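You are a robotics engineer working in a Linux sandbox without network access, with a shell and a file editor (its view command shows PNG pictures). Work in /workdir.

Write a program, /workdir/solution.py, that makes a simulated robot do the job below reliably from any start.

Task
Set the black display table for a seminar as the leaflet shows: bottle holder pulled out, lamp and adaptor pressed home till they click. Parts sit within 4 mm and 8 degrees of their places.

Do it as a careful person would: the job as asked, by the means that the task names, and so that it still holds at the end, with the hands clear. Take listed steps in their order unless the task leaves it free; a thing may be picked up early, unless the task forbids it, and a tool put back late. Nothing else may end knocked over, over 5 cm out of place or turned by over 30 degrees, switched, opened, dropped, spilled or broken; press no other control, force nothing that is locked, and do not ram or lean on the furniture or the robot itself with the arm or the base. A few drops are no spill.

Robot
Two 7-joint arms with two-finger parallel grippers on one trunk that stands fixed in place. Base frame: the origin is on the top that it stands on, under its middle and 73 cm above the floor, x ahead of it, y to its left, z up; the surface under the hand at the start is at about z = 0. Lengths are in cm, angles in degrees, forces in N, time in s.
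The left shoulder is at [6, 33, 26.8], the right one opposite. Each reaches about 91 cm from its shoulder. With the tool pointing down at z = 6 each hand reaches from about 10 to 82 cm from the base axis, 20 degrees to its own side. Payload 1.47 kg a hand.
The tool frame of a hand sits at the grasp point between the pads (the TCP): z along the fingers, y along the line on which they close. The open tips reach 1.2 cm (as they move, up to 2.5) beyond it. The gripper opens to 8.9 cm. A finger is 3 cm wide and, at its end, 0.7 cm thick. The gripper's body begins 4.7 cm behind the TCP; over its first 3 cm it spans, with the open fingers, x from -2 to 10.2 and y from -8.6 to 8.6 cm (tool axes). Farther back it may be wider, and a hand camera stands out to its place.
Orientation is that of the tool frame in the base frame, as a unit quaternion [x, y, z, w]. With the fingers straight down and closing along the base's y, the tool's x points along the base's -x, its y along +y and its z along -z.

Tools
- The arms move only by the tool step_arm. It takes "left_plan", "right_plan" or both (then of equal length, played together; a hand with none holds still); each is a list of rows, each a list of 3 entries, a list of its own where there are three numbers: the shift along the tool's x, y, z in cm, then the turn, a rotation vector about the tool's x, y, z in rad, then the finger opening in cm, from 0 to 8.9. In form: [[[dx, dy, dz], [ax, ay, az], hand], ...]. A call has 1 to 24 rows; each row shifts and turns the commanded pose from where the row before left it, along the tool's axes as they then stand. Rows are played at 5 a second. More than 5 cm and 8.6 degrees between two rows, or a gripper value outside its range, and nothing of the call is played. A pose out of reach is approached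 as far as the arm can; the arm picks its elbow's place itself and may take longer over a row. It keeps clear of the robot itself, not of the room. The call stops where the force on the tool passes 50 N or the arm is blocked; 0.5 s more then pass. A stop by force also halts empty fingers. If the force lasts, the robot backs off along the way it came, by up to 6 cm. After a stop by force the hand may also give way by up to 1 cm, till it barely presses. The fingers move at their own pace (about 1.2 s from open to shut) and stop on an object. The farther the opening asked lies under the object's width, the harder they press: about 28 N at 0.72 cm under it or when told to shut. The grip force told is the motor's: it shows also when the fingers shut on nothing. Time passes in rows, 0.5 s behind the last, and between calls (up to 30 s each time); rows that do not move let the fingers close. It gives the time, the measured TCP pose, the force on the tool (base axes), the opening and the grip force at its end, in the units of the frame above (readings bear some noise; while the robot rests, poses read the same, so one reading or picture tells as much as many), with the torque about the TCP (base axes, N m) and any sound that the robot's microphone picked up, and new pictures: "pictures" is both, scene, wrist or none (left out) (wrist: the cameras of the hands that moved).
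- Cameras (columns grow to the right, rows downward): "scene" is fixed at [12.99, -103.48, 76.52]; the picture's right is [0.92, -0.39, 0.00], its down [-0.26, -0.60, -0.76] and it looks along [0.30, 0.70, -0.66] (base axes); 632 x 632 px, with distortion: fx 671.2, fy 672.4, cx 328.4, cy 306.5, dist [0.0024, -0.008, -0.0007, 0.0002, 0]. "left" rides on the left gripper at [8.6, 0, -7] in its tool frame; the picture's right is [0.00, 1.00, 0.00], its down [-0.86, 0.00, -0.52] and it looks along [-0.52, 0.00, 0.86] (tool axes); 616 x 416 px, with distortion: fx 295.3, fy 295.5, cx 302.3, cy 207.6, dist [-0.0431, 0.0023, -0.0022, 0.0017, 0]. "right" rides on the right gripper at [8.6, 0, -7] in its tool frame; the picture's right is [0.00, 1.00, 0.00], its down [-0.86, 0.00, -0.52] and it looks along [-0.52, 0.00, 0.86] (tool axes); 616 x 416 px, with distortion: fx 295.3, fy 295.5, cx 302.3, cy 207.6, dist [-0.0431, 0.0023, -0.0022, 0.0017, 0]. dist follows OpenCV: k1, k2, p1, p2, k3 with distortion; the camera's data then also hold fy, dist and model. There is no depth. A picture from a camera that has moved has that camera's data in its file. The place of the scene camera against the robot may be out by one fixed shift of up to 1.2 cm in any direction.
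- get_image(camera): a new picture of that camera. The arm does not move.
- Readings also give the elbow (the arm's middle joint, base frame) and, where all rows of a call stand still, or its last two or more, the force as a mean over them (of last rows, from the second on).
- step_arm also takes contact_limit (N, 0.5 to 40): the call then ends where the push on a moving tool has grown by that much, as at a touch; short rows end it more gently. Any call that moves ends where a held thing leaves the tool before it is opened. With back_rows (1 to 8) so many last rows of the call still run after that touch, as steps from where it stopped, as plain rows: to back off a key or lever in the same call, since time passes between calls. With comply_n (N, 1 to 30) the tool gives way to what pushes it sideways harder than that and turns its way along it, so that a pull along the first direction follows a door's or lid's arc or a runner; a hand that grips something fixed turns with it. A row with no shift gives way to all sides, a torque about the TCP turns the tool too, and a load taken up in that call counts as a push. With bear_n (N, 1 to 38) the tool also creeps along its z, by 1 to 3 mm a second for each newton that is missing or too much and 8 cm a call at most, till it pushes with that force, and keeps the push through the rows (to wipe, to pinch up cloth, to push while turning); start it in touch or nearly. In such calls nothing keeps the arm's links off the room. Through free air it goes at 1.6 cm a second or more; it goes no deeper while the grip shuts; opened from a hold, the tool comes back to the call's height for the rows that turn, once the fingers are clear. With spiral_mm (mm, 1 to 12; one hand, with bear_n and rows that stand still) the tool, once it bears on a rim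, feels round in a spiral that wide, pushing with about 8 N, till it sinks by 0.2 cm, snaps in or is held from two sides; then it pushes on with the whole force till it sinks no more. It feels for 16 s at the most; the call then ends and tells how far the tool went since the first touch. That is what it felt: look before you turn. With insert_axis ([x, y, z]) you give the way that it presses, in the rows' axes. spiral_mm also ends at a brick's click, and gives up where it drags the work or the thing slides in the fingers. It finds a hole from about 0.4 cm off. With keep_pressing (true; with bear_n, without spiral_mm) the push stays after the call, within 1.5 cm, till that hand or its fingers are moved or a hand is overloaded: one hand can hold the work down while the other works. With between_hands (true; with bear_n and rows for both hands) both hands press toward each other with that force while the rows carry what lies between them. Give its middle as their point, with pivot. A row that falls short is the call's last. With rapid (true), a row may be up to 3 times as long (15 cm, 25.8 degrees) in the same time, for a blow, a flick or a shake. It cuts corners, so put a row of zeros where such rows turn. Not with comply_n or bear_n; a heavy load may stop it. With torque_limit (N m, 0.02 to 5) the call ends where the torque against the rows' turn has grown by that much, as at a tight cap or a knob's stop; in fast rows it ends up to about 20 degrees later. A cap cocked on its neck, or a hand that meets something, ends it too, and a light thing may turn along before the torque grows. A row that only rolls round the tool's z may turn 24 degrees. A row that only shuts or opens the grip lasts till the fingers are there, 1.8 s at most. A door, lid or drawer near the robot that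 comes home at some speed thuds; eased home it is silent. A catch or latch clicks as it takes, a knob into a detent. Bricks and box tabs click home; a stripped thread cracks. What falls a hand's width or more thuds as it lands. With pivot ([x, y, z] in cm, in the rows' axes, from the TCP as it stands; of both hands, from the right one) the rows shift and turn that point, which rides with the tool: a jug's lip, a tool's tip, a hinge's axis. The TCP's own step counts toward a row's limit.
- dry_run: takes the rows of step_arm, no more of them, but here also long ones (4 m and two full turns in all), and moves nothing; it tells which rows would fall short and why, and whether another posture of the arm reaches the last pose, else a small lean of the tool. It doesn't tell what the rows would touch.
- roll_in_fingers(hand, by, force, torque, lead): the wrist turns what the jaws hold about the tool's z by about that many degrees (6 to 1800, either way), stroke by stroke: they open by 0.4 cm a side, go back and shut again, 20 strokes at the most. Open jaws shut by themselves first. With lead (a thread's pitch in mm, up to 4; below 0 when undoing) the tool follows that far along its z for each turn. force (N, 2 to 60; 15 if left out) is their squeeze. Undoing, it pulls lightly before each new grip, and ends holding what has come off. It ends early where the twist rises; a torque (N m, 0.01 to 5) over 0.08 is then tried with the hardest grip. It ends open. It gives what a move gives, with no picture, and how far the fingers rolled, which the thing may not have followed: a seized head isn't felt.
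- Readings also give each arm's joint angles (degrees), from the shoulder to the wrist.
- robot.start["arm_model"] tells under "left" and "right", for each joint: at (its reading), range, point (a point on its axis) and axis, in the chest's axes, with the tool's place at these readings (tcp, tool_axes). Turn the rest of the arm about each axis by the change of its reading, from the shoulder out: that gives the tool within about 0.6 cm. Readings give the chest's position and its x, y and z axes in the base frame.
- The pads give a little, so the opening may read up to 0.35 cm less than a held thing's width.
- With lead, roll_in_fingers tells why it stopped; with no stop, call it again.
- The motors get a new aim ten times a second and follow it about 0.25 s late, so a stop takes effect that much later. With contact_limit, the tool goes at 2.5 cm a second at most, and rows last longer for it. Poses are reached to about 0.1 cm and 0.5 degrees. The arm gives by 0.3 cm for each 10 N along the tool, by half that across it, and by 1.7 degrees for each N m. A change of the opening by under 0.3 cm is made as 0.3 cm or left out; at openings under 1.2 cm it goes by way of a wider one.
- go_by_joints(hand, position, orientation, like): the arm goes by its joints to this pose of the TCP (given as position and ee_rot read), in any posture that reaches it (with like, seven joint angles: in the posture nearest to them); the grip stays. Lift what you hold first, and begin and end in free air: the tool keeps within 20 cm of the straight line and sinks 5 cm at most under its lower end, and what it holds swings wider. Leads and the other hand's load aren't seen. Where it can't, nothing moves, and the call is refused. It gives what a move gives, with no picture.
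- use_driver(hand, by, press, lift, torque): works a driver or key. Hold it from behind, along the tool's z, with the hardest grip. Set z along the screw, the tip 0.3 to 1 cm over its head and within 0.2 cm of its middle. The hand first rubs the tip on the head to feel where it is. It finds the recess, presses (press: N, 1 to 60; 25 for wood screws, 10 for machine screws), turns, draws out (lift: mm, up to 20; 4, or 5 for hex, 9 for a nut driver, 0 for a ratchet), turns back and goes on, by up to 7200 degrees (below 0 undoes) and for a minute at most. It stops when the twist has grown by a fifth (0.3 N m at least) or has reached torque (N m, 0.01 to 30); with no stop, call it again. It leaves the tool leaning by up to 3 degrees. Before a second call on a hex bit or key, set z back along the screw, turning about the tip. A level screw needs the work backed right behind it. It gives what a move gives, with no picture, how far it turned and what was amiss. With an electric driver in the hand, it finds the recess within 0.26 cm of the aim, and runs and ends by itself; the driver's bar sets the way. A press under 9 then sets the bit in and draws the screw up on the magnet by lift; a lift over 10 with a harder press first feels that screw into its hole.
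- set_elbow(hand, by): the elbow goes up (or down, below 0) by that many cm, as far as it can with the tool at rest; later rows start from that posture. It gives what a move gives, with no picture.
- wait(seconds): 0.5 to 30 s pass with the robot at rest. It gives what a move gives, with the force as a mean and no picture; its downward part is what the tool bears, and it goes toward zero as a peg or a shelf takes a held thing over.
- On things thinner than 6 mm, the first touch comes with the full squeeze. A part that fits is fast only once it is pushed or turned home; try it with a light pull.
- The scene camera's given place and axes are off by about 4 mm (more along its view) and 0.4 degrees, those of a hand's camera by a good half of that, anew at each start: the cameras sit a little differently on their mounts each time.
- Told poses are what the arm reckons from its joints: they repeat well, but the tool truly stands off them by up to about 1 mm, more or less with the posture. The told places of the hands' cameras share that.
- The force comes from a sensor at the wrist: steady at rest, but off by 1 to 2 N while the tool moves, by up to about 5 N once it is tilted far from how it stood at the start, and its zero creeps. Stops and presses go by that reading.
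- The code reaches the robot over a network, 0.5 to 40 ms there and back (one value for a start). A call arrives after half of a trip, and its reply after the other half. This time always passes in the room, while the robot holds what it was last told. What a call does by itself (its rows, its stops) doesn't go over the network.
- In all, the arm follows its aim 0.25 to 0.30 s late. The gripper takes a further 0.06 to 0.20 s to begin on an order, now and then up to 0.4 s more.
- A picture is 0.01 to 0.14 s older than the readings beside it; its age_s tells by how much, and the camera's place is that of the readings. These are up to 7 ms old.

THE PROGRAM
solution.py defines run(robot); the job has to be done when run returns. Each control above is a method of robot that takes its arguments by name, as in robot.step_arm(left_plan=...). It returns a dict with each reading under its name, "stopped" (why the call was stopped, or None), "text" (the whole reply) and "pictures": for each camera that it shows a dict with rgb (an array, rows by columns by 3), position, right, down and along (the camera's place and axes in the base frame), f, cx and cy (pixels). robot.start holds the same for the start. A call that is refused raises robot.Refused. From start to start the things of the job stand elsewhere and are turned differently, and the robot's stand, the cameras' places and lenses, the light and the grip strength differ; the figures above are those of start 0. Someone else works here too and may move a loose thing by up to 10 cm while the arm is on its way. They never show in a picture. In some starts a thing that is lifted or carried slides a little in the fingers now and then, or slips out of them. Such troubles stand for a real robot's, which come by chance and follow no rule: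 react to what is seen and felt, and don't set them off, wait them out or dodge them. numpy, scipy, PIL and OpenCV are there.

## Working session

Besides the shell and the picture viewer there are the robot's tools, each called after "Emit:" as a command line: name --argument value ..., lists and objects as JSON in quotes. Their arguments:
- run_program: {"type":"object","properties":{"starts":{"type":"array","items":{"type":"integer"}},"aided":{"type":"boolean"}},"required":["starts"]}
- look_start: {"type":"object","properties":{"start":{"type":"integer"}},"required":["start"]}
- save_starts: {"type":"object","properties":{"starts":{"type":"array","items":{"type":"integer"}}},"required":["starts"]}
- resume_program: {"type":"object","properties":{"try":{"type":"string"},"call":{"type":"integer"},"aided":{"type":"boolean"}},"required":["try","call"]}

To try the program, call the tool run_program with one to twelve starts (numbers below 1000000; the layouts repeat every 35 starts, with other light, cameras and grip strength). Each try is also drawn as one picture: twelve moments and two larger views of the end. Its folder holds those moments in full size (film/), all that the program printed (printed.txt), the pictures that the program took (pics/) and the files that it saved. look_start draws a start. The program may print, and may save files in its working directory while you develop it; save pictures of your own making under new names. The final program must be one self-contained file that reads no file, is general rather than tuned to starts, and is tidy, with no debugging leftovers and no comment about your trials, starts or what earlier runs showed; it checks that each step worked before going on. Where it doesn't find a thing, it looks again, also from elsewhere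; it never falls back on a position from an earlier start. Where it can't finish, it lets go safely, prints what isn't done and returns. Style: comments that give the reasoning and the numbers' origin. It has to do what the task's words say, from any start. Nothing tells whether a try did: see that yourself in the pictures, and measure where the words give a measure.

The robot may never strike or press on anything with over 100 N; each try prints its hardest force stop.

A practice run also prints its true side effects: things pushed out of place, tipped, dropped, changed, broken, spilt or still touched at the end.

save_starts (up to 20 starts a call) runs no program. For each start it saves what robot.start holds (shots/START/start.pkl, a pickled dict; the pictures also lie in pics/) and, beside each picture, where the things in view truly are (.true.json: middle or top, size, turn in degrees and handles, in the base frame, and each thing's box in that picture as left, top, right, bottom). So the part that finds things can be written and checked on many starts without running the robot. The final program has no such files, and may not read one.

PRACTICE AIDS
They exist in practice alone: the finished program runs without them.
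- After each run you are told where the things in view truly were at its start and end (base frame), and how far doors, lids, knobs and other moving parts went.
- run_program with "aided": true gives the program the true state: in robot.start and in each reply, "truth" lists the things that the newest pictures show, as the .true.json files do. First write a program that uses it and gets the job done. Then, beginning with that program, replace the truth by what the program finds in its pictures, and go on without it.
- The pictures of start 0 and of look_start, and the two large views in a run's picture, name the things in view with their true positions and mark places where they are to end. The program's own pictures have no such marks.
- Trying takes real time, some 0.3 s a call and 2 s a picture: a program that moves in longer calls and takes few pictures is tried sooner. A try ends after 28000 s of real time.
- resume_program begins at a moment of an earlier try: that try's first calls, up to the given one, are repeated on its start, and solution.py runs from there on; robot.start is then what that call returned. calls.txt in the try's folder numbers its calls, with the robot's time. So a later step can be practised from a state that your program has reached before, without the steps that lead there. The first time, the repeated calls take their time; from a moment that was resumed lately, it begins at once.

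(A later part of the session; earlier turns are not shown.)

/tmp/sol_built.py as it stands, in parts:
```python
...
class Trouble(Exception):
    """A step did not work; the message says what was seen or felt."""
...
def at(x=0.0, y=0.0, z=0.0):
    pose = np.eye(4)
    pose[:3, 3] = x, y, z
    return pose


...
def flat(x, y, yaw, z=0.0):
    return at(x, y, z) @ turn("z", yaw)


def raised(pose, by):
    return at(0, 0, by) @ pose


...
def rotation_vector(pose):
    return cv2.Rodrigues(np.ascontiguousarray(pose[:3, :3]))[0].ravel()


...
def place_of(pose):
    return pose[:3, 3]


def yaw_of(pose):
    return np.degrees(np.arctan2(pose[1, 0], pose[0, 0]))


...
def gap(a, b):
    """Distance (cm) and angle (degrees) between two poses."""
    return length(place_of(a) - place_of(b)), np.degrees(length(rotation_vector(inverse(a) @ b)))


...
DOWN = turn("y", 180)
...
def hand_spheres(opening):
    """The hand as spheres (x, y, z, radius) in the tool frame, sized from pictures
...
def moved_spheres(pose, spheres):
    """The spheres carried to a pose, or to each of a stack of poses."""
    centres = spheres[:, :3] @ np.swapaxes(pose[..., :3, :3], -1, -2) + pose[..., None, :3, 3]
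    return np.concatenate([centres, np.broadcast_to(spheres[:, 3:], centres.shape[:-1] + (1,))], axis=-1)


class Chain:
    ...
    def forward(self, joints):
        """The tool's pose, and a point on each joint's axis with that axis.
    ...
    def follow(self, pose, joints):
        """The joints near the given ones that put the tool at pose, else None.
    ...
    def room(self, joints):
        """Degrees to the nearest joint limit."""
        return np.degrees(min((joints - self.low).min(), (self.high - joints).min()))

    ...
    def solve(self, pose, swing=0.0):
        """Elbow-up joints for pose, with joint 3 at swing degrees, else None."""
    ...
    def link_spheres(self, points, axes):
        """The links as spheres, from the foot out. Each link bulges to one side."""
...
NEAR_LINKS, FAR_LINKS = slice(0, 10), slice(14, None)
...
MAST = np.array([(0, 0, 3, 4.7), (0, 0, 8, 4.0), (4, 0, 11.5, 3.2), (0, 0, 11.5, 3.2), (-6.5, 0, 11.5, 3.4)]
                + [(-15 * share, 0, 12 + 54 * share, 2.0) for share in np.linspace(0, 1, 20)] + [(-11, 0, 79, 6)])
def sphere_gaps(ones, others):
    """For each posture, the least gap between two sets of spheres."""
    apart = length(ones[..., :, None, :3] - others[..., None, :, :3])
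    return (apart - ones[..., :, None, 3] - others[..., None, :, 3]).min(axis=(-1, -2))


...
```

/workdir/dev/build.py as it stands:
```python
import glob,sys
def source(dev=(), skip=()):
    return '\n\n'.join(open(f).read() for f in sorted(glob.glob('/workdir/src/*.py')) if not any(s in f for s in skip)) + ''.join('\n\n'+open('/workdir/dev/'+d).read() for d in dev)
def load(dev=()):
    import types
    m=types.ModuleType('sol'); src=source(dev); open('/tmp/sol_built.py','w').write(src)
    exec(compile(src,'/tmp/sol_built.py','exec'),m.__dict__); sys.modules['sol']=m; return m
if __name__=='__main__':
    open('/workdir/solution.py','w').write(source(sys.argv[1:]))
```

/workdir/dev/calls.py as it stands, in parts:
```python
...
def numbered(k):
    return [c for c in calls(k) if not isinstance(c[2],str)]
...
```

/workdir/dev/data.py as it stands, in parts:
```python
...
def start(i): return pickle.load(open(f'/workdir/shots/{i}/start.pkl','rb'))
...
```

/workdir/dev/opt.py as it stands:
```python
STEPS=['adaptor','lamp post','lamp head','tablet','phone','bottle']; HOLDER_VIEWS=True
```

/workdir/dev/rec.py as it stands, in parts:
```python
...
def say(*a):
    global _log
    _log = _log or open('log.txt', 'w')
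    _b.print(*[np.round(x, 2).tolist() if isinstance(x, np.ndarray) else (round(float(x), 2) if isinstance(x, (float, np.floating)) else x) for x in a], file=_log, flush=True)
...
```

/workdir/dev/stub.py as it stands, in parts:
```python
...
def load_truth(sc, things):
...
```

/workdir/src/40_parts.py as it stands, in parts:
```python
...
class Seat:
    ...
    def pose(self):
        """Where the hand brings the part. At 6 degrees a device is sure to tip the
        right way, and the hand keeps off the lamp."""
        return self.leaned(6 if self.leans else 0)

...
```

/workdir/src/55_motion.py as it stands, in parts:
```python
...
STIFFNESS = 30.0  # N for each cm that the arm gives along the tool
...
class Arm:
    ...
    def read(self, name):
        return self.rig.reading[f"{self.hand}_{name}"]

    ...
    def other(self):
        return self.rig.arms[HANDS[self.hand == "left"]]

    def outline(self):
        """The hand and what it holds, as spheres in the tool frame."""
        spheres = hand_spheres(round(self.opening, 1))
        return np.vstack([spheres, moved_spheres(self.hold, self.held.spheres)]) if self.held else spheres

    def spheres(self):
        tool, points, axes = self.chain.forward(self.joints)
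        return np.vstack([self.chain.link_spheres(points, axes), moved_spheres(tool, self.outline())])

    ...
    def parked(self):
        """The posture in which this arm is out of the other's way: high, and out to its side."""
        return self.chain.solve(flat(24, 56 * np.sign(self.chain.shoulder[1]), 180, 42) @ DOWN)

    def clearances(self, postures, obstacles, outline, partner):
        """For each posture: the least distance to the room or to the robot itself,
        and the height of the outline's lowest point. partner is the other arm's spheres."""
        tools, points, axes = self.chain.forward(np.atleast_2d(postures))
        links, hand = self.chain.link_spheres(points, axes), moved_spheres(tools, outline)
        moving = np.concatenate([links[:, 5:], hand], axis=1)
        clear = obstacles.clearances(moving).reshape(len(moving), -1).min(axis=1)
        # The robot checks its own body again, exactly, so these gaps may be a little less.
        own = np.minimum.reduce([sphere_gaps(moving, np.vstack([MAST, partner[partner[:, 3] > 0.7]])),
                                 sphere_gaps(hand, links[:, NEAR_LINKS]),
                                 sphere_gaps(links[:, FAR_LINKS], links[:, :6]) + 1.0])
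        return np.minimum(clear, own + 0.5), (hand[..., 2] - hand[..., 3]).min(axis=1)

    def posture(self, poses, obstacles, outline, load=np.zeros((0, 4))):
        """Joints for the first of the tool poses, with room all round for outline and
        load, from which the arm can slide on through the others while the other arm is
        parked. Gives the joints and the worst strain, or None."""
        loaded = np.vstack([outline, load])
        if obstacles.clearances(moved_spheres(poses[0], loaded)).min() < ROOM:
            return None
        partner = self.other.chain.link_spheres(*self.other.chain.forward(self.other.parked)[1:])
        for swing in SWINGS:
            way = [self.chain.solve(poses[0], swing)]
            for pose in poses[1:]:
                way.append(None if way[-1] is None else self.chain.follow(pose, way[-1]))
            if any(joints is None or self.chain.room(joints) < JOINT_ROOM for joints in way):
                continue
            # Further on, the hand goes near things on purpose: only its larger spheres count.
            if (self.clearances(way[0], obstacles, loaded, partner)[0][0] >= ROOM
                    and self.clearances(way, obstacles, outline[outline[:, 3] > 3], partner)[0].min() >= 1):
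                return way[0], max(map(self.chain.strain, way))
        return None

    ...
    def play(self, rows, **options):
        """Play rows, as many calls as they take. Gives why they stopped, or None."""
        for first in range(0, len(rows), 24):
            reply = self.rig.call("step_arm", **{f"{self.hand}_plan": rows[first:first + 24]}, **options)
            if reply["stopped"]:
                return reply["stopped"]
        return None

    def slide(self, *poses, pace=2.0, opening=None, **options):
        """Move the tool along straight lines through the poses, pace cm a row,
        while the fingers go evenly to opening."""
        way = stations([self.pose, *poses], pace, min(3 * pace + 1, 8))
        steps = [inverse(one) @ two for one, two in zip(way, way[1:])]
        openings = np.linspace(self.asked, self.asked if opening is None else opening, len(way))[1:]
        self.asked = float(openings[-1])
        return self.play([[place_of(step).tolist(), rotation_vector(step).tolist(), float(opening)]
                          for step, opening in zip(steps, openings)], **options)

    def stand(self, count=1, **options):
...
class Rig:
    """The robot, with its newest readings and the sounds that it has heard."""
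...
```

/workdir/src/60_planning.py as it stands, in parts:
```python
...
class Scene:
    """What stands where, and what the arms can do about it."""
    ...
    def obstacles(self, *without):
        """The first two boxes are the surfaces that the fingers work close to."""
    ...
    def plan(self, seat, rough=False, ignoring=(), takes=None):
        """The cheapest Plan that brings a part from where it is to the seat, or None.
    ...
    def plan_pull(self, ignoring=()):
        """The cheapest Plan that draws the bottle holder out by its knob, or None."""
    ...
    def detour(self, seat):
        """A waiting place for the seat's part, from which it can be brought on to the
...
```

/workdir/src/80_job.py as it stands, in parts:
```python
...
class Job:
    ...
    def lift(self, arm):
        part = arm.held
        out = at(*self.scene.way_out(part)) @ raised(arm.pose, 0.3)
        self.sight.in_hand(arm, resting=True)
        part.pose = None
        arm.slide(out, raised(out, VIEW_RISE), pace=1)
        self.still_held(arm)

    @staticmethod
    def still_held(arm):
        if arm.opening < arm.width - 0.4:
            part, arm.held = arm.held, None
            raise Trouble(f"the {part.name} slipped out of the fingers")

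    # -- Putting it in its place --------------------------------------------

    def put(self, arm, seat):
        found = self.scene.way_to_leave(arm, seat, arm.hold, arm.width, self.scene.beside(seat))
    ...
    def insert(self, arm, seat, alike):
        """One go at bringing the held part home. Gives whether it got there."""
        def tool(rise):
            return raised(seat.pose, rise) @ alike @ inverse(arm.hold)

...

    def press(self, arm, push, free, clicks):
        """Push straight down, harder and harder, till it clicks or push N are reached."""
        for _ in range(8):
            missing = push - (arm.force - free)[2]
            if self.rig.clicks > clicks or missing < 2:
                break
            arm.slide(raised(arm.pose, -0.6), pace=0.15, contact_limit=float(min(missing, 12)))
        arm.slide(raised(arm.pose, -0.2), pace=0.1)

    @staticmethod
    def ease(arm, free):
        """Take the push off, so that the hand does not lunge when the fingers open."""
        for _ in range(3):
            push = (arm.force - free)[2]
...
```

```bash
cd /workdir && cat dev/why.py; cat > /tmp/t1.py <<'E'
import sys,time; sys.path.insert(0,'/workdir/dev')
import build,numpy as np,glob; from calls import *
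S=build.load(['rec.py','stub.py'])
class Fake:
    def __init__(s,start): s.start=start
C=numbered('runs/010_start43'); rig=S.Rig(Fake(C[0][2])); sc=S.Scene(rig)
S.load_truth(sc,[t for c in C for t in c[2].get('truth') or []])
P=sc.parts
for n in ('adaptor','lamp post','lamp head'): P[n].pose=sc.seats[n].rest
H=P['bottle holder']; out=sc.table.pose@S.at(-8.6,S.HOLDER_Y)
ob=sc.obstacles(H,P['bottle'])
for g in H.grips[:4]:
  for arm in sc.arms:
    poses=H.pose@g.tool,out@g.tool,S.raised(out@g.tool,9)
    sp=S.hand_spheres(3.2)
    print(g.cost,arm.hand,[ob.clearances(S.moved_spheres(p,sp)).min(axis=0).round(1).min() for p in poses], ob.clearances(S.moved_spheres(poses[0],sp)).min(axis=0).argmin(), arm.posture([S.raised(poses[0],9),*poses],ob,sp) is not None)
print(sc.plan_pull([P['bottle']]))
E
OMP_NUM_THREADS=1 python3 /tmp/t1.py
```

```text
import sys,time; sys.path.insert(0,'/workdir/dev')
import build,numpy as np,glob; from calls import *
S=build.load(['rec.py','stub.py'])
class Fake:
    def __init__(s,start): s.start=start
def scene(d,upto):
    C=numbered(d); rig=S.Rig(Fake(C[0][2])); sc=S.Scene(rig)
    S.load_truth(sc,[t for c in C for t in c[2].get('truth') or []])
    for name,seat in sc.seats.items():
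        if name=='bottle': sc.parts['bottle holder'].pose=sc.parts['bottle holder'].pose@S.at(-8.6)
        if name==upto: return sc,seat
        seat.part.pose=seat.rest
def names(sc,*wo): return ['worktop']+[p.name for p in sc.parts.values() if p not in wo for b in p.placed()]+['sur%d'%i for i in range(len(S.SURROUNDINGS))]
if __name__=='__main__':
    sc,seat=scene(sys.argv[1],sys.argv[2]); part=seat.part; ob=sc.obstacles(part); N=names(sc,part)
    print(np.round(part.pose[:3,3],1), np.round(sc.table.pose[:3,3],1))
    for g in part.grips[:int(sys.argv[3])]:
        o=[]
        for T in (part.pose@g.tool, seat.pose@g.tool):
            c=ob.clearances(S.moved_spheres(S.stations([S.raised(T,9),T],1.2),S.hand_spheres(round(g.width+1.6,1)))).min(0)
            o.append(' '.join('%s %.1f'%(N[i],c[i]) for i in np.argsort(c)[:2] if c[i]<2))
        r=[]
        for arm in sc.arms:
            t=sc.way_to_take(arm,part,g,ob); l=sc.way_to_leave(arm,seat,S.inverse(g.tool),g.width,ob)
            q=arm.chain.solve(part.pose@g.tool)
            r.append((arm.hand[0],t and round(float(t[0]),1),l and round(float(l[0][0]),1)))
        print(np.round(g.tool[0,3],1),round(S.yaw_of(part.pose@g.tool@S.DOWN)),round(g.cost,1),o,r)
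0.0 left [np.float64(0.5), np.float64(5.2), np.float64(12.0)] 1 False
0.0 right [np.float64(0.5), np.float64(5.2), np.float64(12.0)] 1 False
0.0 left [np.float64(0.5), np.float64(5.2), np.float64(12.0)] 1 False
0.0 right [np.float64(0.5), np.float64(5.2), np.float64(12.0)] 1 False
1.5 left [np.float64(0.2), np.float64(5.3), np.float64(12.0)] 1 False
1.5 right [np.float64(0.2), np.float64(5.3), np.float64(12.0)] 1 False
1.5 left [np.float64(0.7), np.float64(5.3), np.float64(12.5)] 1 False
1.5 right [np.float64(0.7), np.float64(5.3), np.float64(12.5)] 1 False
None
```

View /workdir/runs/013_start43/film.png

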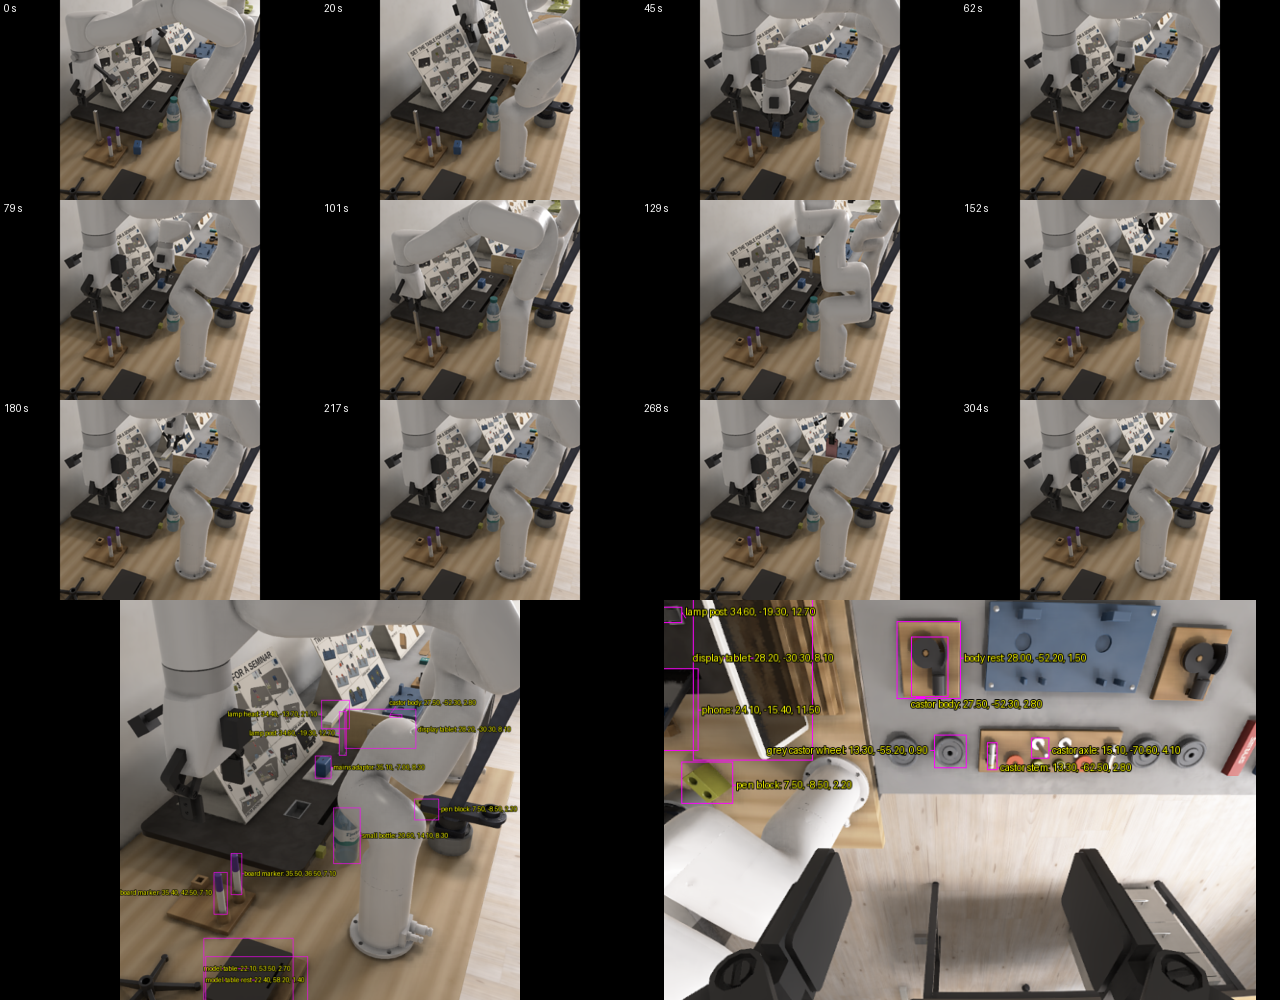

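```bash
cd /workdir && python3 - <<'E'
p='src/55_motion.py'; s=open(p).read()
s=s.replace('''        """The posture in which this arm is out of the other's way: high, and out to its side."""
        return self.chain.solve(flat(24, 56 * np.sign(self.chain.shoulder[1]), 180, 42) @ DOWN)''',
'''        """The posture in which this arm is out of the other's way: high, out to its
        side, and turned so far back that its bulging shoulder faces outward too."""
        side = np.sign(self.chain.shoulder[1])
        return self.chain.solve(flat(-7, 60 * side, 180 + 70 * side, 42) @ DOWN)''')
s=s.replace('''        """For each posture: the least distance to the room or to the robot itself,
        and the height of the outline's lowest point. partner is the other arm's spheres."""
        tools, points, axes = self.chain.forward(np.atleast_2d(postures))
        links, hand = self.chain.link_spheres(points, axes), moved_spheres(tools, outline)
        moving = np.concatenate([links[:, 5:], hand], axis=1)
        clear = obstacles.clearances(moving).reshape(len(moving), -1).min(axis=1)
        # The robot checks its own body again, exactly, so these gaps may be a little less.
        own = np.minimum.reduce([sphere_gaps(moving, np.vstack([MAST, partner[partner[:, 3] > 0.7]])),
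                                 sphere_gaps(hand, links[:, NEAR_LINKS]),
                                 sphere_gaps(links[:, FAR_LINKS], links[:, :6]) + 1.0])
        return np.minimum(clear, own + 0.5), (hand[..., 2] - hand[..., 3]).min(axis=1)
''','''        """For each posture: the least distance to the room or to the robot itself,
        and the height of the outline's lowest point. partner is the other arm's spheres.
        Only the outline's spheres from the radius finest up count against the room."""
        tools, points, axes = self.chain.forward(np.atleast_2d(postures))
        links, hand = self.chain.link_spheres(points, axes), moved_spheres(tools, outline)
        moving = np.concatenate([links[:, 5:], hand], axis=1)
        clear = obstacles.clearances(moving[:, moving[0, :, 3] >= finest]).reshape(len(moving), -1).min(axis=1)
        own = np.minimum.reduce([sphere_gaps(moving, np.vstack([MAST, partner[partner[:, 3] > 0.7]])),
                                 sphere_gaps(hand, links[:, NEAR_LINKS]),
                                 sphere_gaps(links[:, FAR_LINKS], links[:, :6]) + 1.5])
        return np.minimum(clear, own), (hand[..., 2] - hand[..., 3]).min(axis=1)
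''').replace("def clearances(self, postures, obstacles, outline, partner):","def clearances(self, postures, obstacles, outline, partner, finest=0.0):")
s=s.replace("self.clearances(way, obstacles, outline[outline[:, 3] > 3], partner)[0].min() >= 1","self.clearances(way, obstacles, outline, partner, finest=3)[0].min() >= 1")
s=s.replace('''        return self.play([[place_of(step).tolist(), rotation_vector(step).tolist(), float(opening)]
                          for step, opening in zip(steps, openings)], **options)
''','''        stopped = self.play([[place_of(step).tolist(), rotation_vector(step).tolist(), float(opening)]
                             for step, opening in zip(steps, openings)], **options)
        if not stopped and gap(self.pose, way[-1])[0] > 1.0:
            raise Trouble(f"the {self.hand} hand fell short of its aim")
        return stopped
''')
open(p,'w').write(s)
p='src/80_job.py'; s=open(p).read()
a=s.index("    def press(self"); b=s.index("    @staticmethod\n    def ease")
s=s[:a]+'''    def press(self, arm, push, free, clicks):
        """Push straight down, 6 N harder each time, till it clicks or push N are reached."""
        for _ in range(16):
            if self.rig.clicks > clicks or (arm.force - free)[2] > push:
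                break
            arm.slide(raised(arm.pose, -6 / STIFFNESS))
            say('   press', place_of(arm.pose @ arm.hold), arm.force - free)
        for _ in range(4):
            if (arm.force - free)[2] > 20: break
            arm.slide(raised(arm.pose, -6 / STIFFNESS))
            say('   after', place_of(arm.pose @ arm.hold), arm.force - free)

'''+s[b:]
open(p,'w').write(s)
E
cat > dev/plantest.py <<'E'
import sys,time; sys.path.insert(0,'/workdir/dev')
import build,numpy as np,glob,json,pickle; from calls import *
S=build.load(['rec.py','stub.py'])
class Fake:
    def __init__(s,start): s.start=start
def truths(i):
    th=[t for c in ('scene','left','right') for t in json.load(open(f'/workdir/shots/{i}/pics/000_{c}.true.json'))['things']]
    for d in glob.glob('/workdir/runs/0[01]*_start*'):
        if int(d.split('start')[1])%35==i and d.split('/')[-1][:3] in ('009','010','014'): th+=[t for c in numbered(d) for t in c[2].get('truth') or []]
    return th
def scene(i):
    rig=S.Rig(Fake(pickle.load(open(f'/workdir/shots/{i}/start.pkl','rb')))); sc=S.Scene(rig); S.load_truth(sc,truths(i)); return sc
if __name__=='__main__':
  for i in map(int,sys.argv[1:]):
    try: sc=scene(i)
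    except Exception as e: print(i,'incomplete',e); continue
    out=[]; t0=time.time()
    for name,seat in sc.seats.items():
        if name=='bottle':
            p=sc.plan_pull()
            if not p: q=sc.plan_pull([sc.parts['bottle']]); out.append('pull:NONE[%s, detour %s]'%(q and round(q.cost,1), (d:=sc.detour(seat)) and round(d[0],1)))
            else: out.append('pull:%s%.1f'%(p.arm.hand[0],p.cost))
            sc.parts['bottle holder'].pose=sc.parts['bottle holder'].pose@S.at(-8.6)
        if seat.part.pose is None: out.append(name+'?'); seat.part.pose=seat.rest; continue
        p=sc.plan(seat)
        if p: out.append('%s:%s%.1f'%(name.split()[0][:4]+name.split()[-1][0],p.arm.hand[0],p.cost))
        else: out.append(name+':NONE')
        if not p or p.cost>5:
            q=sc.plan(seat,ignoring=[sc.parts['bottle']]); dt=sc.detour(seat)
            out[-1]+='[nobottle %s, detour %s]'%(q and round(q.cost,1), dt and round(dt[0],1))
        seat.part.pose=seat.rest
    print(i,np.round(sc.table.pose[:2,3],1),' '.join(out),'%.0fs'%(time.time()-t0),flush=True)
E
export OMP_NUM_THREADS=1 OPENBLAS_NUM_THREADS=1; (python3 dev/plantest.py $(seq 0 2 34) > /tmp/p0.txt 2>&1 &  python3 dev/plantest.py $(seq 1 2 34) > /tmp/p1.txt 2>&1; wait); cat /tmp/p0.txt /tmp/p1.txt | sort -n
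```

```text
0 [ 29.7 -32. ] penb:l4.8 firsm:r0.0 secom:l0.4 adapa:r0.5 lampp:r0.0 lamph:r1.4 pull:l0.7 bottb:l0.0 tablt:r0.8 phonp:r0.0 3s
1 [ 29.7 -22. ] pen block:NONE[nobottle 1.7, detour 9.3] firsm:l0.0 secom:l0.4 adapa:l3.7 lampp:r0.0 lamph:r5.0 pull:NONE[0.7, detour 2.6] bottb:l0.0 tablt:r0.6 phonp:r0.2 22s
2 [29.7 -2. ] penb:l2.5 firsm:l0.5 secom:r0.4 adapa:l0.0 lampp:l0.0 lamph:l1.5 pull:NONE[0.7, detour 1.9] bottb:l1.3 tablt:r0.8 phonp:r0.2 13s
3 [ 24.7 -32. ] penb:l1.6 firsm:l0.0 secom:l0.4 adapa:r0.8 lampp:r0.0 lamph:r7.5[nobottle 7.5, detour 7.5] pull:NONE[0.7, detour 0.6] bottb:r0.0 tablt:r2.3 phonp:r0.1 8s
4 [29.7 -2. ] penb:l3.8 firsm:l0.7 secom:r0.4 adapa:r0.0 lampp:l0.0 lamph:l1.5 pull:r0.7 bottb:l2.1 tablt:r1.0 phonp:r0.4 4s
5 [29.7 -2. ] penb:r2.8 firsm:l0.0 secom:l0.4 adapa:l0.7 lampp:l0.0 lamph:l1.5 pull:NONE[0.7, detour 0.6] bottb:l0.0 tablt:r0.5 phonp:r0.1 13s
6 [29.7 -2. ] penb:r2.3 firsm:l0.0 secom:l0.4 adapa:l0.0 lampp:l0.0 lamph:l1.7 pull:NONE[0.7, detour 0.8] bottb:r0.0 tablt:r1.6 phonp:r0.8 12s
7 [29.7 -2. ] penb:r0.4 firsm:l0.0 secom:l0.4 adapa:r2.2 lampp:l0.0 lamph:l1.5 pull:NONE[0.7, detour 0.8] bottb:r0.0 tablt:r0.5 phonp:r0.4 12s
8 [24.7  3. ] penb:l2.6 firsm:l0.0 secom:l0.4 adapa:r0.0 lampp:l0.0 lamph:l0.0 pull:NONE[None, detour 3.3] bottb:l0.9 tablt:l0.4 phonp:r1.2 11s
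9 [ 29.7 -27. ] penb:l2.7 firsm:l0.0 secom:l0.4 adapa:r2.2 lampp:r0.0 lamph:r5.9[nobottle 5.9, detour 7.0] pull:l0.7 bottb:l0.0 tablt:r0.8 phonp:r0.0 7s
10 [29.7 -2. ] penb:r0.4 firsm:l0.4 secom:r0.4 adapa:r5.9[nobottle 5.9, detour 5.9] lampp:l0.0 lamp head:NONE[nobottle None, detour 5.2] pull:r0.7 bottb:l1.1 tablt:r1.6 phonp:r0.1 45s
11 [29.7 -2. ] penb:r5.6[nobottle 5.6, detour 9.5] firsm:l0.1 secom:l0.4 adapa:l1.5 lampp:l0.0 lamp head:NONE[nobottle None, detour 6.9] pull:r0.7 bottb:l1.9 tablt:r3.7 phonp:r0.0 24s
12 [ 29.7 -22. ] penb:l3.1 firsm:r0.0 secom:l0.4 adaptor? lampp:r0.0 lamph:r5.9[nobottle 5.9, detour 7.4] pull:l0.7 bottb:l0.0 tablt:r0.6 phonp:r0.3 10s
13 [29.7 -2. ] penb:l0.4 firsm:l0.1 secom:l0.4 adapa:l0.0 lampp:l0.0 lamp head:NONE[nobottle None, detour 5.9] pull:NONE[0.7, detour 0.8] bottb:l0.2 tablt:r0.4 phonp:r0.0 22s
14 [29.7 -2. ] penb:r0.4 firsm:l0.0 secom:l0.4 adapa:l1.5 lampp:l0.0 lamph:r7.1[nobottle 7.1, detour 4.4] pull:r0.7 bottb:l2.0 tablt:r1.1 phonp:r0.5 14s
15 [29.7 -2. ] penb:l1.6 firsm:l0.0 secom:l0.4 adapa:r2.0 lampp:l0.0 lamph:l5.5[nobottle 5.5, detour 6.1] pull:r1.9 bottb:l1.6 tablt:r0.4 phonp:r0.0 16s
16 [29.7 -2. ] penb:l1.7 firsm:l0.0 secom:l0.4 adapa:l0.1 lampp:l0.0 lamph:l1.5 pull:NONE[0.7, detour 0.8] bottb:r0.0 tablt:r3.3 phonp:r0.0 13s
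17 [19.7 -2. ] penb:l0.4 firsm:l0.9 secom:r0.4 adapa:r3.0 lampp:l0.0 lamp head:NONE[nobottle None, detour 6.7] pull:NONE[3.0, detour 0.7] bottb:l0.7 tablt:r0.8 phonp:r1.6 16s
18 [ 29.7 -22. ] pen block? firsm:l0.0 secom:l0.4 adapa:r2.2 lampp:r0.0 lamp head:NONE[nobottle None, detour 13.0] pull:l0.7 bottb:l0.0 tablt:r0.6 phonp:r0.3 9s
19 [24.7  3. ] penb:r1.7 firsm:l0.0 secom:l0.4 adapa:r0.0 lampp:l0.0 lamph:l0.0 pull:NONE[None, detour 3.5] bottb:l1.5 tablt:l0.4 phonp:r0.4 9s
20 incomplete 'display table bottle holder'
21 [ 24.7 -17. ] penb:r0.4 firsm:l0.0 secom:l0.4 adapa:l1.0 lampp:r0.9 lamp head:NONE[nobottle None, detour 7.2] pull:l0.7 bottle? tablt:r1.2 phonp:r1.4 8s
22 [29.7 -2. ] penb:r0.6 firsm:l0.0 secom:l0.4 adapa:l0.0 lampp:l0.1 lamph:l3.0 pull:NONE[0.7, detour 0.8] bottb:r0.0 tablt:r1.2 phonp:r1.0 12s
23 [ 29.7 -22. ] penb:l1.6 firsm:l0.0 secom:l0.4 adapa:l1.5 lampp:r0.0 lamph:r5.9[nobottle 5.9, detour 7.3] pull:l0.7 bottb:l0.0 tablt:r0.5 phonp:r0.3 10s
24 [29.7 -2. ] penb:r0.4 firsm:l0.0 secom:l0.4 adapa:l0.7 lampp:l0.0 lamph:l1.5 pull:NONE[0.7, detour 0.8] bottb:r0.0 tablt:l0.4 phonp:r1.3 12s
25 [29.7 -2. ] penb:r1.6 firsm:l0.0 secom:l0.4 adapa:l0.0 lampp:l0.0 lamp head:NONE[nobottle None, detour 6.0] pull:r0.7 bottb:l0.0 tablt:r0.6 phonp:r0.1 5s
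26 [29.7 -2. ] penb:l0.4 firsm:l0.0 secom:l0.4 adapa:l0.7 lampp:l0.0 lamph:l1.5 pull:NONE[0.7, detour 0.6] bottb:l0.0 tablt:r0.9 phonp:r0.2 11s
27 [24.7 -7. ] penb:l1.7 firsm:l0.0 secom:l0.4 adapa:l1.5 lampp:l1.5 lamph:l3.0 pull:NONE[0.7, detour 0.6] bottb:r0.0 tablt:r1.2 phonp:r1.3 12s
28 [29.7 -2. ] penb:l0.4 firsm:l0.5 secom:r0.4 adapa:l1.5 lampp:l0.0 lamph:l2.2 pull:r0.7 bottb:l1.6 tablt:r0.4 phonp:r0.2 2s
29 [24.7  3. ] penb:l1.6 firsm:r1.5 secom:r0.4 adapa:r0.4 lampp:l0.0 lamph:l0.0 pull:NONE[None, detour 3.5] bottb:r1.5 tablt:r0.4 phonp:r0.1 11s
30 [29.7 -2. ] penb:r2.3 firsm:l0.0 secom:l0.4 adapa:l3.0 lampp:l0.0 lamp head:NONE[nobottle 1.6, detour 4.5] pull:r0.7 bottb:l0.0 tablt:r0.4 phonp:r0.0 14s
31 [29.7 -2. ] penb:r4.5 firsm:l0.0 secom:l0.4 adapa:r0.7 lampp:l0.0 lamph:l5.7[nobottle 5.7, detour 5.3] pull:NONE[0.7, detour 2.3] bottb:l1.7 tablt:r0.6 phonp:r0.2 26s
32 [ 29.7 -32. ] penb:r2.8 firsm:r0.0 secom:l0.4 adapa:r2.2 lampp:r0.0 lamph:r3.4 pull:l0.7 bottle? tablt:r0.9 phonp:r0.0 2s
33 incomplete 'leaflet'
34 [ 29.7 -22. ] penb:l0.6 firsm:l0.0 secom:l0.4 adapa:l1.5 lampp:r0.0 lamph:r3.0 pull:NONE[0.7, detour 2.6] bottb:l0.0 tablt:r0.6 phonp:r0.3 7s
```

```bash
cd /workdir && cat > /tmp/t1.py <<'E'
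import sys,time; sys.path.insert(0,'/workdir/dev')
from plantest import *
sc=scene(8); P=sc.parts
for n in ('pen block','first marker','second marker','adaptor','lamp post','lamp head'): P[n].pose=sc.seats[n].rest
H=P['bottle holder']; out=sc.table.pose@S.at(-8.6,S.HOLDER_Y)
ob=sc.obstacles(H,P['bottle']); sp=S.hand_spheres(3.2)
for a in sc.arms: print(np.degrees(a.parked).round())
for g in H.grips[:10]:
  for arm in sc.arms:
    poses=S.raised(H.pose@g.tool,9),H.pose@g.tool,out@g.tool,S.raised(out@g.tool,9)
    partner=arm.other.chain.link_spheres(*arm.other.chain.forward(arm.other.parked)[1:])
    o=[]
    for sw in (0,30,-30):
        way=[arm.chain.solve(poses[0],sw)]
        for p in poses[1:]: way.append(None if way[-1] is None else arm.chain.follow(p,way[-1]))
        if any(w is None for w in way): o.append(None); continue
        o.append(([round(arm.chain.room(w)) for w in way], arm.clearances(way,ob,sp,partner,finest=3)[0].round(1).tolist()))
    print(g.cost,round(S.yaw_of(g.tool@S.DOWN)),g.tool[0,2].round(2),arm.hand,o)
E
OMP_NUM_THREADS=1 python3 /tmp/t1.py
```

```text
[-116.  -31.    0.  114.   -0.   97.  -46.]
[-116.  -31.    0.  114.   -0.   97.  -46.]
0.0 0 0.0 left [([12, 1, -10, 5], [5.9, 5.8, 0.5, 2.0]), None, ([13, 2, -9, 7], [6.6, 6.4, 1.0, 3.9])]
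0.0 0 0.0 right [([68, 68, 72, 77], [3.6, 5.0, 0.1, -3.9]), ([77, 78, 73, 78], [3.6, 5.0, 0.1, -3.9]), ([59, 54, 64, 67], [3.5, 5.0, 0.1, -3.9])]
0.0 180 -0.0 left [([12, 1, -10, 5], [9.0, 5.8, 0.5, 3.9]), ([13, 2, -9, 7], [6.0, 4.4, -0.2, -0.2]), ([13, 2, -9, 7], [9.0, 6.4, 1.0, 3.9])]
0.0 180 -0.0 right [([83, 77, 72, 77], [3.6, 5.0, 0.1, -3.9]), ([83, 78, 73, 78], [3.6, 5.0, 0.1, -3.9]), ([77, 76, 66, 67], [3.5, 5.0, 0.1, -3.9])]
1.5 0 -0.26 left [([19, 13, 0, 12], [7.4, 6.7, 4.7, 1.4]), None, ([22, 13, 0, 12], [8.2, 6.7, 4.7, 4.4])]
1.5 0 -0.26 right [([56, 53, 59, 63], [6.2, 6.7, 4.1, 1.7]), ([66, 66, 72, 71], [6.2, 6.7, 4.1, 1.6]), ([47, 42, 48, 55], [6.2, 6.7, 4.1, 1.6])]
1.5 0 0.26 left [None, None, ([6, -8, -14, 6], [5.5, 1.5, -1.2, 2.4])]
1.5 0 0.26 right [([78, 73, 71, 76], [-2.5, 0.9, 1.4, -3.3]), ([79, 75, 73, 77], [-2.5, 0.9, 1.4, -3.3]), ([70, 70, 61, 61], [-2.5, 0.9, 1.4, -3.3])]
1.5 180 0.26 left [None, None, ([6, -8, -14, 6], [7.0, 1.5, -1.2, 2.4])]
1.5 180 0.26 right [([78, 73, 71, 76], [-2.5, 0.9, 1.4, -3.3]), ([79, 71, 62, 71], [-2.5, 0.9, 1.4, -3.3]), ([70, 70, 61, 61], [-2.5, 0.9, 1.4, -3.3])]
1.5 180 -0.26 left [([22, 13, 0, 12], [10.8, 6.7, 5.3, 5.4]), ([23, 14, 2, 14], [8.0, 6.7, 3.7, 0.8]), ([22, 13, 0, 12], [10.8, 6.7, 5.4, 5.4])]
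1.5 180 -0.26 right [([90, 85, 77, 82], [7.1, 6.7, 4.1, 1.7]), ([88, 81, 76, 81], [7.1, 6.7, 4.1, 1.6]), ([84, 81, 73, 74], [7.1, 6.7, 4.1, 1.6])]
3.0 0 -0.5 left [([12, 9, 11, 19], [8.8, 5.4, 5.4, 3.0]), None, ([24, 15, 10, 19], [8.8, 5.4, 5.8, 5.5])]
3.0 0 -0.5 right [([49, 44, 47, 53], [6.6, 5.4, 5.8, 4.9]), ([58, 56, 59, 61], [6.6, 5.4, 5.8, 4.9]), ([40, 34, 38, 45], [6.6, 5.4, 5.8, 4.9])]
3.0 0 0.5 left [None, None, None]
3.0 0 0.5 right [([76, 73, 73, 76], [-2.3, 2.4, 1.5, -1.2]), ([77, 74, 75, 77], [-2.3, 2.4, 1.5, -2.2]), ([64, 65, 56, 55], [-2.3, 2.5, 1.5, 0.1])]
3.0 180 0.5 left [None, None, None]
3.0 180 0.5 right [([70, 62, 56, 63], [-2.3, 2.4, 1.2, -1.2]), ([64, 54, 48, 57], [-2.3, 2.4, 1.2, -2.2]), ([64, 65, 56, 55], [-2.3, 2.5, 1.2, 0.1])]
3.0 180 -0.5 left [([32, 26, 11, 19], [8.8, 5.4, 6.7, 6.8]), ([33, 26, 12, 21], [8.8, 5.4, 6.7, 3.1]), ([32, 25, 10, 19], [8.8, 5.4, 6.7, 6.8])]
3.0 180 -0.5 right [([84, 78, 83, 88], [8.7, 5.4, 6.7, 4.9]), ([81, 74, 81, 87], [8.8, 5.4, 6.7, 4.9]), ([81, 74, 81, 82], [8.8, 5.4, 6.7, 4.9])]
```

```bash
cd /workdir && sed -i 's/flat(-7, 60 \* side, 180 + 70 \* side, 42)/flat(-11, 71 * side, 180 + 70 * side, 42)/' src/55_motion.py && OMP_NUM_THREADS=1 python3 /tmp/t1.py | head -6; python3 - <<'E'
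import pickle,numpy as np
for i in range(35):
    s=pickle.load(open(f'/workdir/shots/{i}/start.pkl','rb'))
    print(i,np.round(s['pictures']['scene']['position']),np.round(s['left_position']),np.round(s['right_position']),end=' | ' if i%2==0 else '\n')
E
```

```text
[-114.   -9.    0.   95.   -0.   94.  -44.]
[-114.   -9.    0.   95.    0.   94.  -44.]
0.0 0 0.0 left [([12, 1, -10, 5], [5.9, 5.8, 0.5, 2.0]), None, ([13, 2, -9, 7], [6.6, 6.4, 1.0, 3.9])]
0.0 0 0.0 right [([68, 68, 72, 77], [6.6, 6.7, 4.0, 2.7]), ([77, 78, 73, 78], [6.6, 6.7, 4.0, 2.7]), ([59, 54, 64, 67], [6.6, 6.7, 4.0, 2.7])]
0.0 180 -0.0 left [([12, 1, -10, 5], [9.0, 5.8, 0.5, 3.9]), ([13, 2, -9, 7], [6.0, 4.4, -0.2, -0.2]), ([13, 2, -9, 7], [9.0, 6.4, 1.0, 3.9])]
0.0 180 -0.0 right [([83, 77, 72, 77], [7.1, 6.9, 4.0, 2.7]), ([83, 78, 73, 78], [7.1, 6.9, 4.0, 2.7]), ([77, 76, 66, 67], [7.1, 6.9, 4.0, 2.7])]
0 [  13. -103.   77.] [46. -2. 34.] [  9. -73.  29.] | 1 [  7. -14. 109.] [46. -3. 30.] [ 55. -33.  30.]
2 [ -4. -82.  50.] [45. 32. 28.] [ 38. -10.  35.] | 3 [  6. -91.  86.] [38. -7. 37.] [  7. -73.  32.]
4 [ -7.  -2. 105.] [40. 40. 30.] [39. -3. 29.] | 5 [  7.  -3. 107.] [40. 23. 28.] [ 44. -15.  27.]
6 [  6. -92.  40.] [34. 20. 36.] [39. -6. 29.] | 7 [-9. -0. 78.] [33. 21. 37.] [39. -7. 31.]
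8 [ -5.  -3. 106.] [44. 48. 30.] [46.  2. 34.] | 9 [ -88. -181.  128.] [32. -3. 37.] [ 29. -40.  28.]
10 [-12.  37.  90.] [40. 34. 28.] [52. -3. 28.] | 11 [ 7. 56. 95.] [53. 40. 28.] [46. -6. 36.]
12 [ -1. -83.  76.] [49. -1. 33.] [ 49. -39.  30.] | 13 [-9. -0. 78.] [39. 26. 35.] [ 45. -10.  28.]
14 [ -1.  11. 108.] [39. 25. 30.] [ 44. -13.  29.] | 15 [  6.   2. 109.] [37. 28. 35.] [53. -3. 32.]
16 [  5. -17. 106.] [44. 37. 32.] [38. -8. 33.] | 17 [ -3.   9. 107.] [33. 32. 36.] [46. -2. 30.]
18 [ -30. -104.  158.] [39.  4. 31.] [ 36. -29.  32.] | 19 [ -4.   0. 108.] [40. 42. 28.] [46. -1. 37.]
20 [ -8. -78.  79.] [39.  5. 28.] [ 46. -45.  27.] | 21 [ -1. -98.  54.] [38.  8. 30.] [ 37. -28.  33.]
22 [  2. -87.  40.] [42. 20. 32.] [ 44. -14.  28.] | 23 [-7. 26. 94.] [38.  7. 31.] [ 38. -27.  36.]
24 [  4.  -1. 111.] [45. 42. 33.] [46. -4. 27.] | 25 [13. 74. 69.] [35. 18. 34.] [ 45. -12.  27.]
26 [-9. -0. 78.] [41. 21. 32.] [ 37. -12.  32.] | 27 [  1.   5. 105.] [36. 16. 32.] [ 45. -10.  27.]
28 [-13.  51.  82.] [38. 27. 37.] [38. -9. 37.] | 29 [-12.   7. 107.] [40. 41. 30.] [39. -3. 27.]
30 [-23.  83. 156.] [38. 26. 34.] [49. -9. 37.] | 31 [-18.  47.  82.] [34. 20. 36.] [39. -7. 35.]
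32 [  3. -55. 108.] [39. -3. 31.] [  7. -73.  33.] | 33 [ -4. -20. 107.] [32. -4. 37.] [  7. -73.  36.]
34 [ -1. -18. 110.] [32.  4. 37.] [ 36. -29.  37.] | 
```

```bash
cd /workdir && sed -i 's/flat(-11, 71 \* side, 180 + 70 \* side, 42)/flat(-11, 71 * side, 0, 42)/' src/55_motion.py && OMP_NUM_THREADS=1 python3 /tmp/t1.py | head -2; echo "STEPS=['adaptor','tablet','phone','bottle']; HOLDER_VIEWS=True" > dev/opt.py; python3 dev/build.py rec.py stub.py opt.py e8.py; cat > dev/log.sh <<'E'
#!/bin/bash
cut -c1-${2:-200} $1/log.txt | sed 's/step_arm//; s/stopped in row/row/; s/contact_limit/cl/; s/ hand)/)/'
E
chmod +x dev/log.sh
```

```text
[-114.   -9.    0.   95.   -0.   94.   66.]
[-114.   -9.    0.   95.    0.   94.   66.]
```

Emit:
run_program --starts '[43,39]' --aided true

```text
start 43: the program ran to its end; ended at 356 s after 254 calls; force stops 0; side effects: none; picture: runs/014_start43/film.png
truly, at the start (base frame, cm): small bottle middle [20.6, 14.1, 8.3], turned -21.0 degrees; display tablet middle [28.2, -30.3, 8.1], turned 1.0 degrees; phone middle [28.3, -35.0, 8.2], turned 1.0 degrees; board marker middle [35.4, 42.5, 7.1], turned -89.0 degrees; board marker middle [35.5, 36.5, 7.1], turned -89.0 degrees; pen block middle [7.5, -8.5, 2.2], turned 28.0 degrees; lamp post middle [44.7, 36.4, 9.7], turned -89.0 degrees; mains adaptor middle [27.9, 34.8, 3.0], turned 108.0 degrees; leaflet middle [51.7, -1.4, 20.0], turned -92.0 degrees; marker board middle [40.2, 39.4, 1.8], turned -89.0 degrees; display table bottle holder middle [30.5, 21.4, 5.0], slid to 0.0 (shut 0.0, open 8.6); model table middle [22.1, 53.5, 2.7], turned -90.0 degrees; model star base middle [39.1, 61.9, 2.2], turned -90.0 degrees; model table rest middle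 [22.4, 58.2, 1.4], turned -90.0 degrees
truly, at the end (base frame, cm): small bottle middle [20.3, 21.3, 9.5], turned -1.0 degrees; display tablet middle [23.9, 1.5, 11.3], turned 90.0 degrees; phone middle [24.1, -15.4, 11.5], turned 90.0 degrees; board marker middle [35.4, 42.5, 7.1], turned -89.0 degrees; board marker middle [35.5, 36.5, 7.1], turned -89.0 degrees; pen block middle [7.5, -8.5, 2.2], turned 28.0 degrees; lamp post middle [44.7, 36.4, 9.7], turned -89.0 degrees; lamp head middle [17.4, -20.0, 1.0], turned 144.0 degrees; mains adaptor middle [35.1, -7.0, 8.3], turned 90.0 degrees
truly, parts that move: display table bottle holder slides from 0 (shut) to 86 (open) mm: 0 at the start, 0 to 86 on the way, 86 at the end

start 39: the program ran to its end; ended at 293 s after 203 calls; force stops 0; side effects: none; picture: runs/014_start39/film.png
truly, at the start (base frame, cm): small bottle middle [17.8, 29.2, 8.3], turned 170.0 degrees; display tablet middle [30.1, -35.2, 8.1], turned -1.0 degrees; phone middle [30.1, -39.9, 8.2], turned -1.0 degrees; board marker middle [31.3, 32.2, 7.1], turned -74.0 degrees; board marker middle [32.9, 26.4, 7.1], turned -74.0 degrees; pen block middle [8.0, -5.2, 2.2], turned -103.0 degrees; lamp post middle [41.8, 28.7, 9.7], turned -74.0 degrees; lamp head middle [15.9, -15.8, 1.0], turned -15.0 degrees; mains adaptor middle [17.4, 14.2, 3.0], turned -65.0 degrees; leaflet middle [56.2, -5.5, 20.0], turned -89.0 degrees; adaptor rest middle [23.9, -7.6, 1.3], turned -90.0 degrees; display table bottle holder middle [35.5, 16.4, 5.0], slid to 0.0 (shut 0.0, open 8.6); marker board middle [36.7, 30.4, 1.8], turned -74.0 degrees; model table middle [27.1, 48.5, 2.7], turned -90.0 degrees; device block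 middle [30.1, -37.6, 1.5], turned -91.0 degrees
truly, at the end (base frame, cm): small bottle middle [25.3, 16.3, 9.5], turned 60.0 degrees; display tablet middle [28.9, -3.4, 11.2], turned 90.0 degrees; phone middle [29.1, -20.4, 11.5], turned 90.0 degrees; board marker middle [31.3, 32.2, 7.1], turned -74.0 degrees; board marker middle [32.9, 26.4, 7.1], turned -74.0 degrees; pen block middle [8.0, -5.2, 2.2], turned -103.0 degrees; lamp post middle [41.8, 28.7, 9.7], turned -74.0 degrees; lamp head middle [15.9, -15.8, 1.0], turned -15.0 degrees; mains adaptor middle [40.1, -12.0, 8.3], turned 90.0 degrees
truly, parts that move: display table bottle holder slides from 0 (shut) to 86 (open) mm: 0 at the start, 0 to 86 on the way, 86 at the end
```

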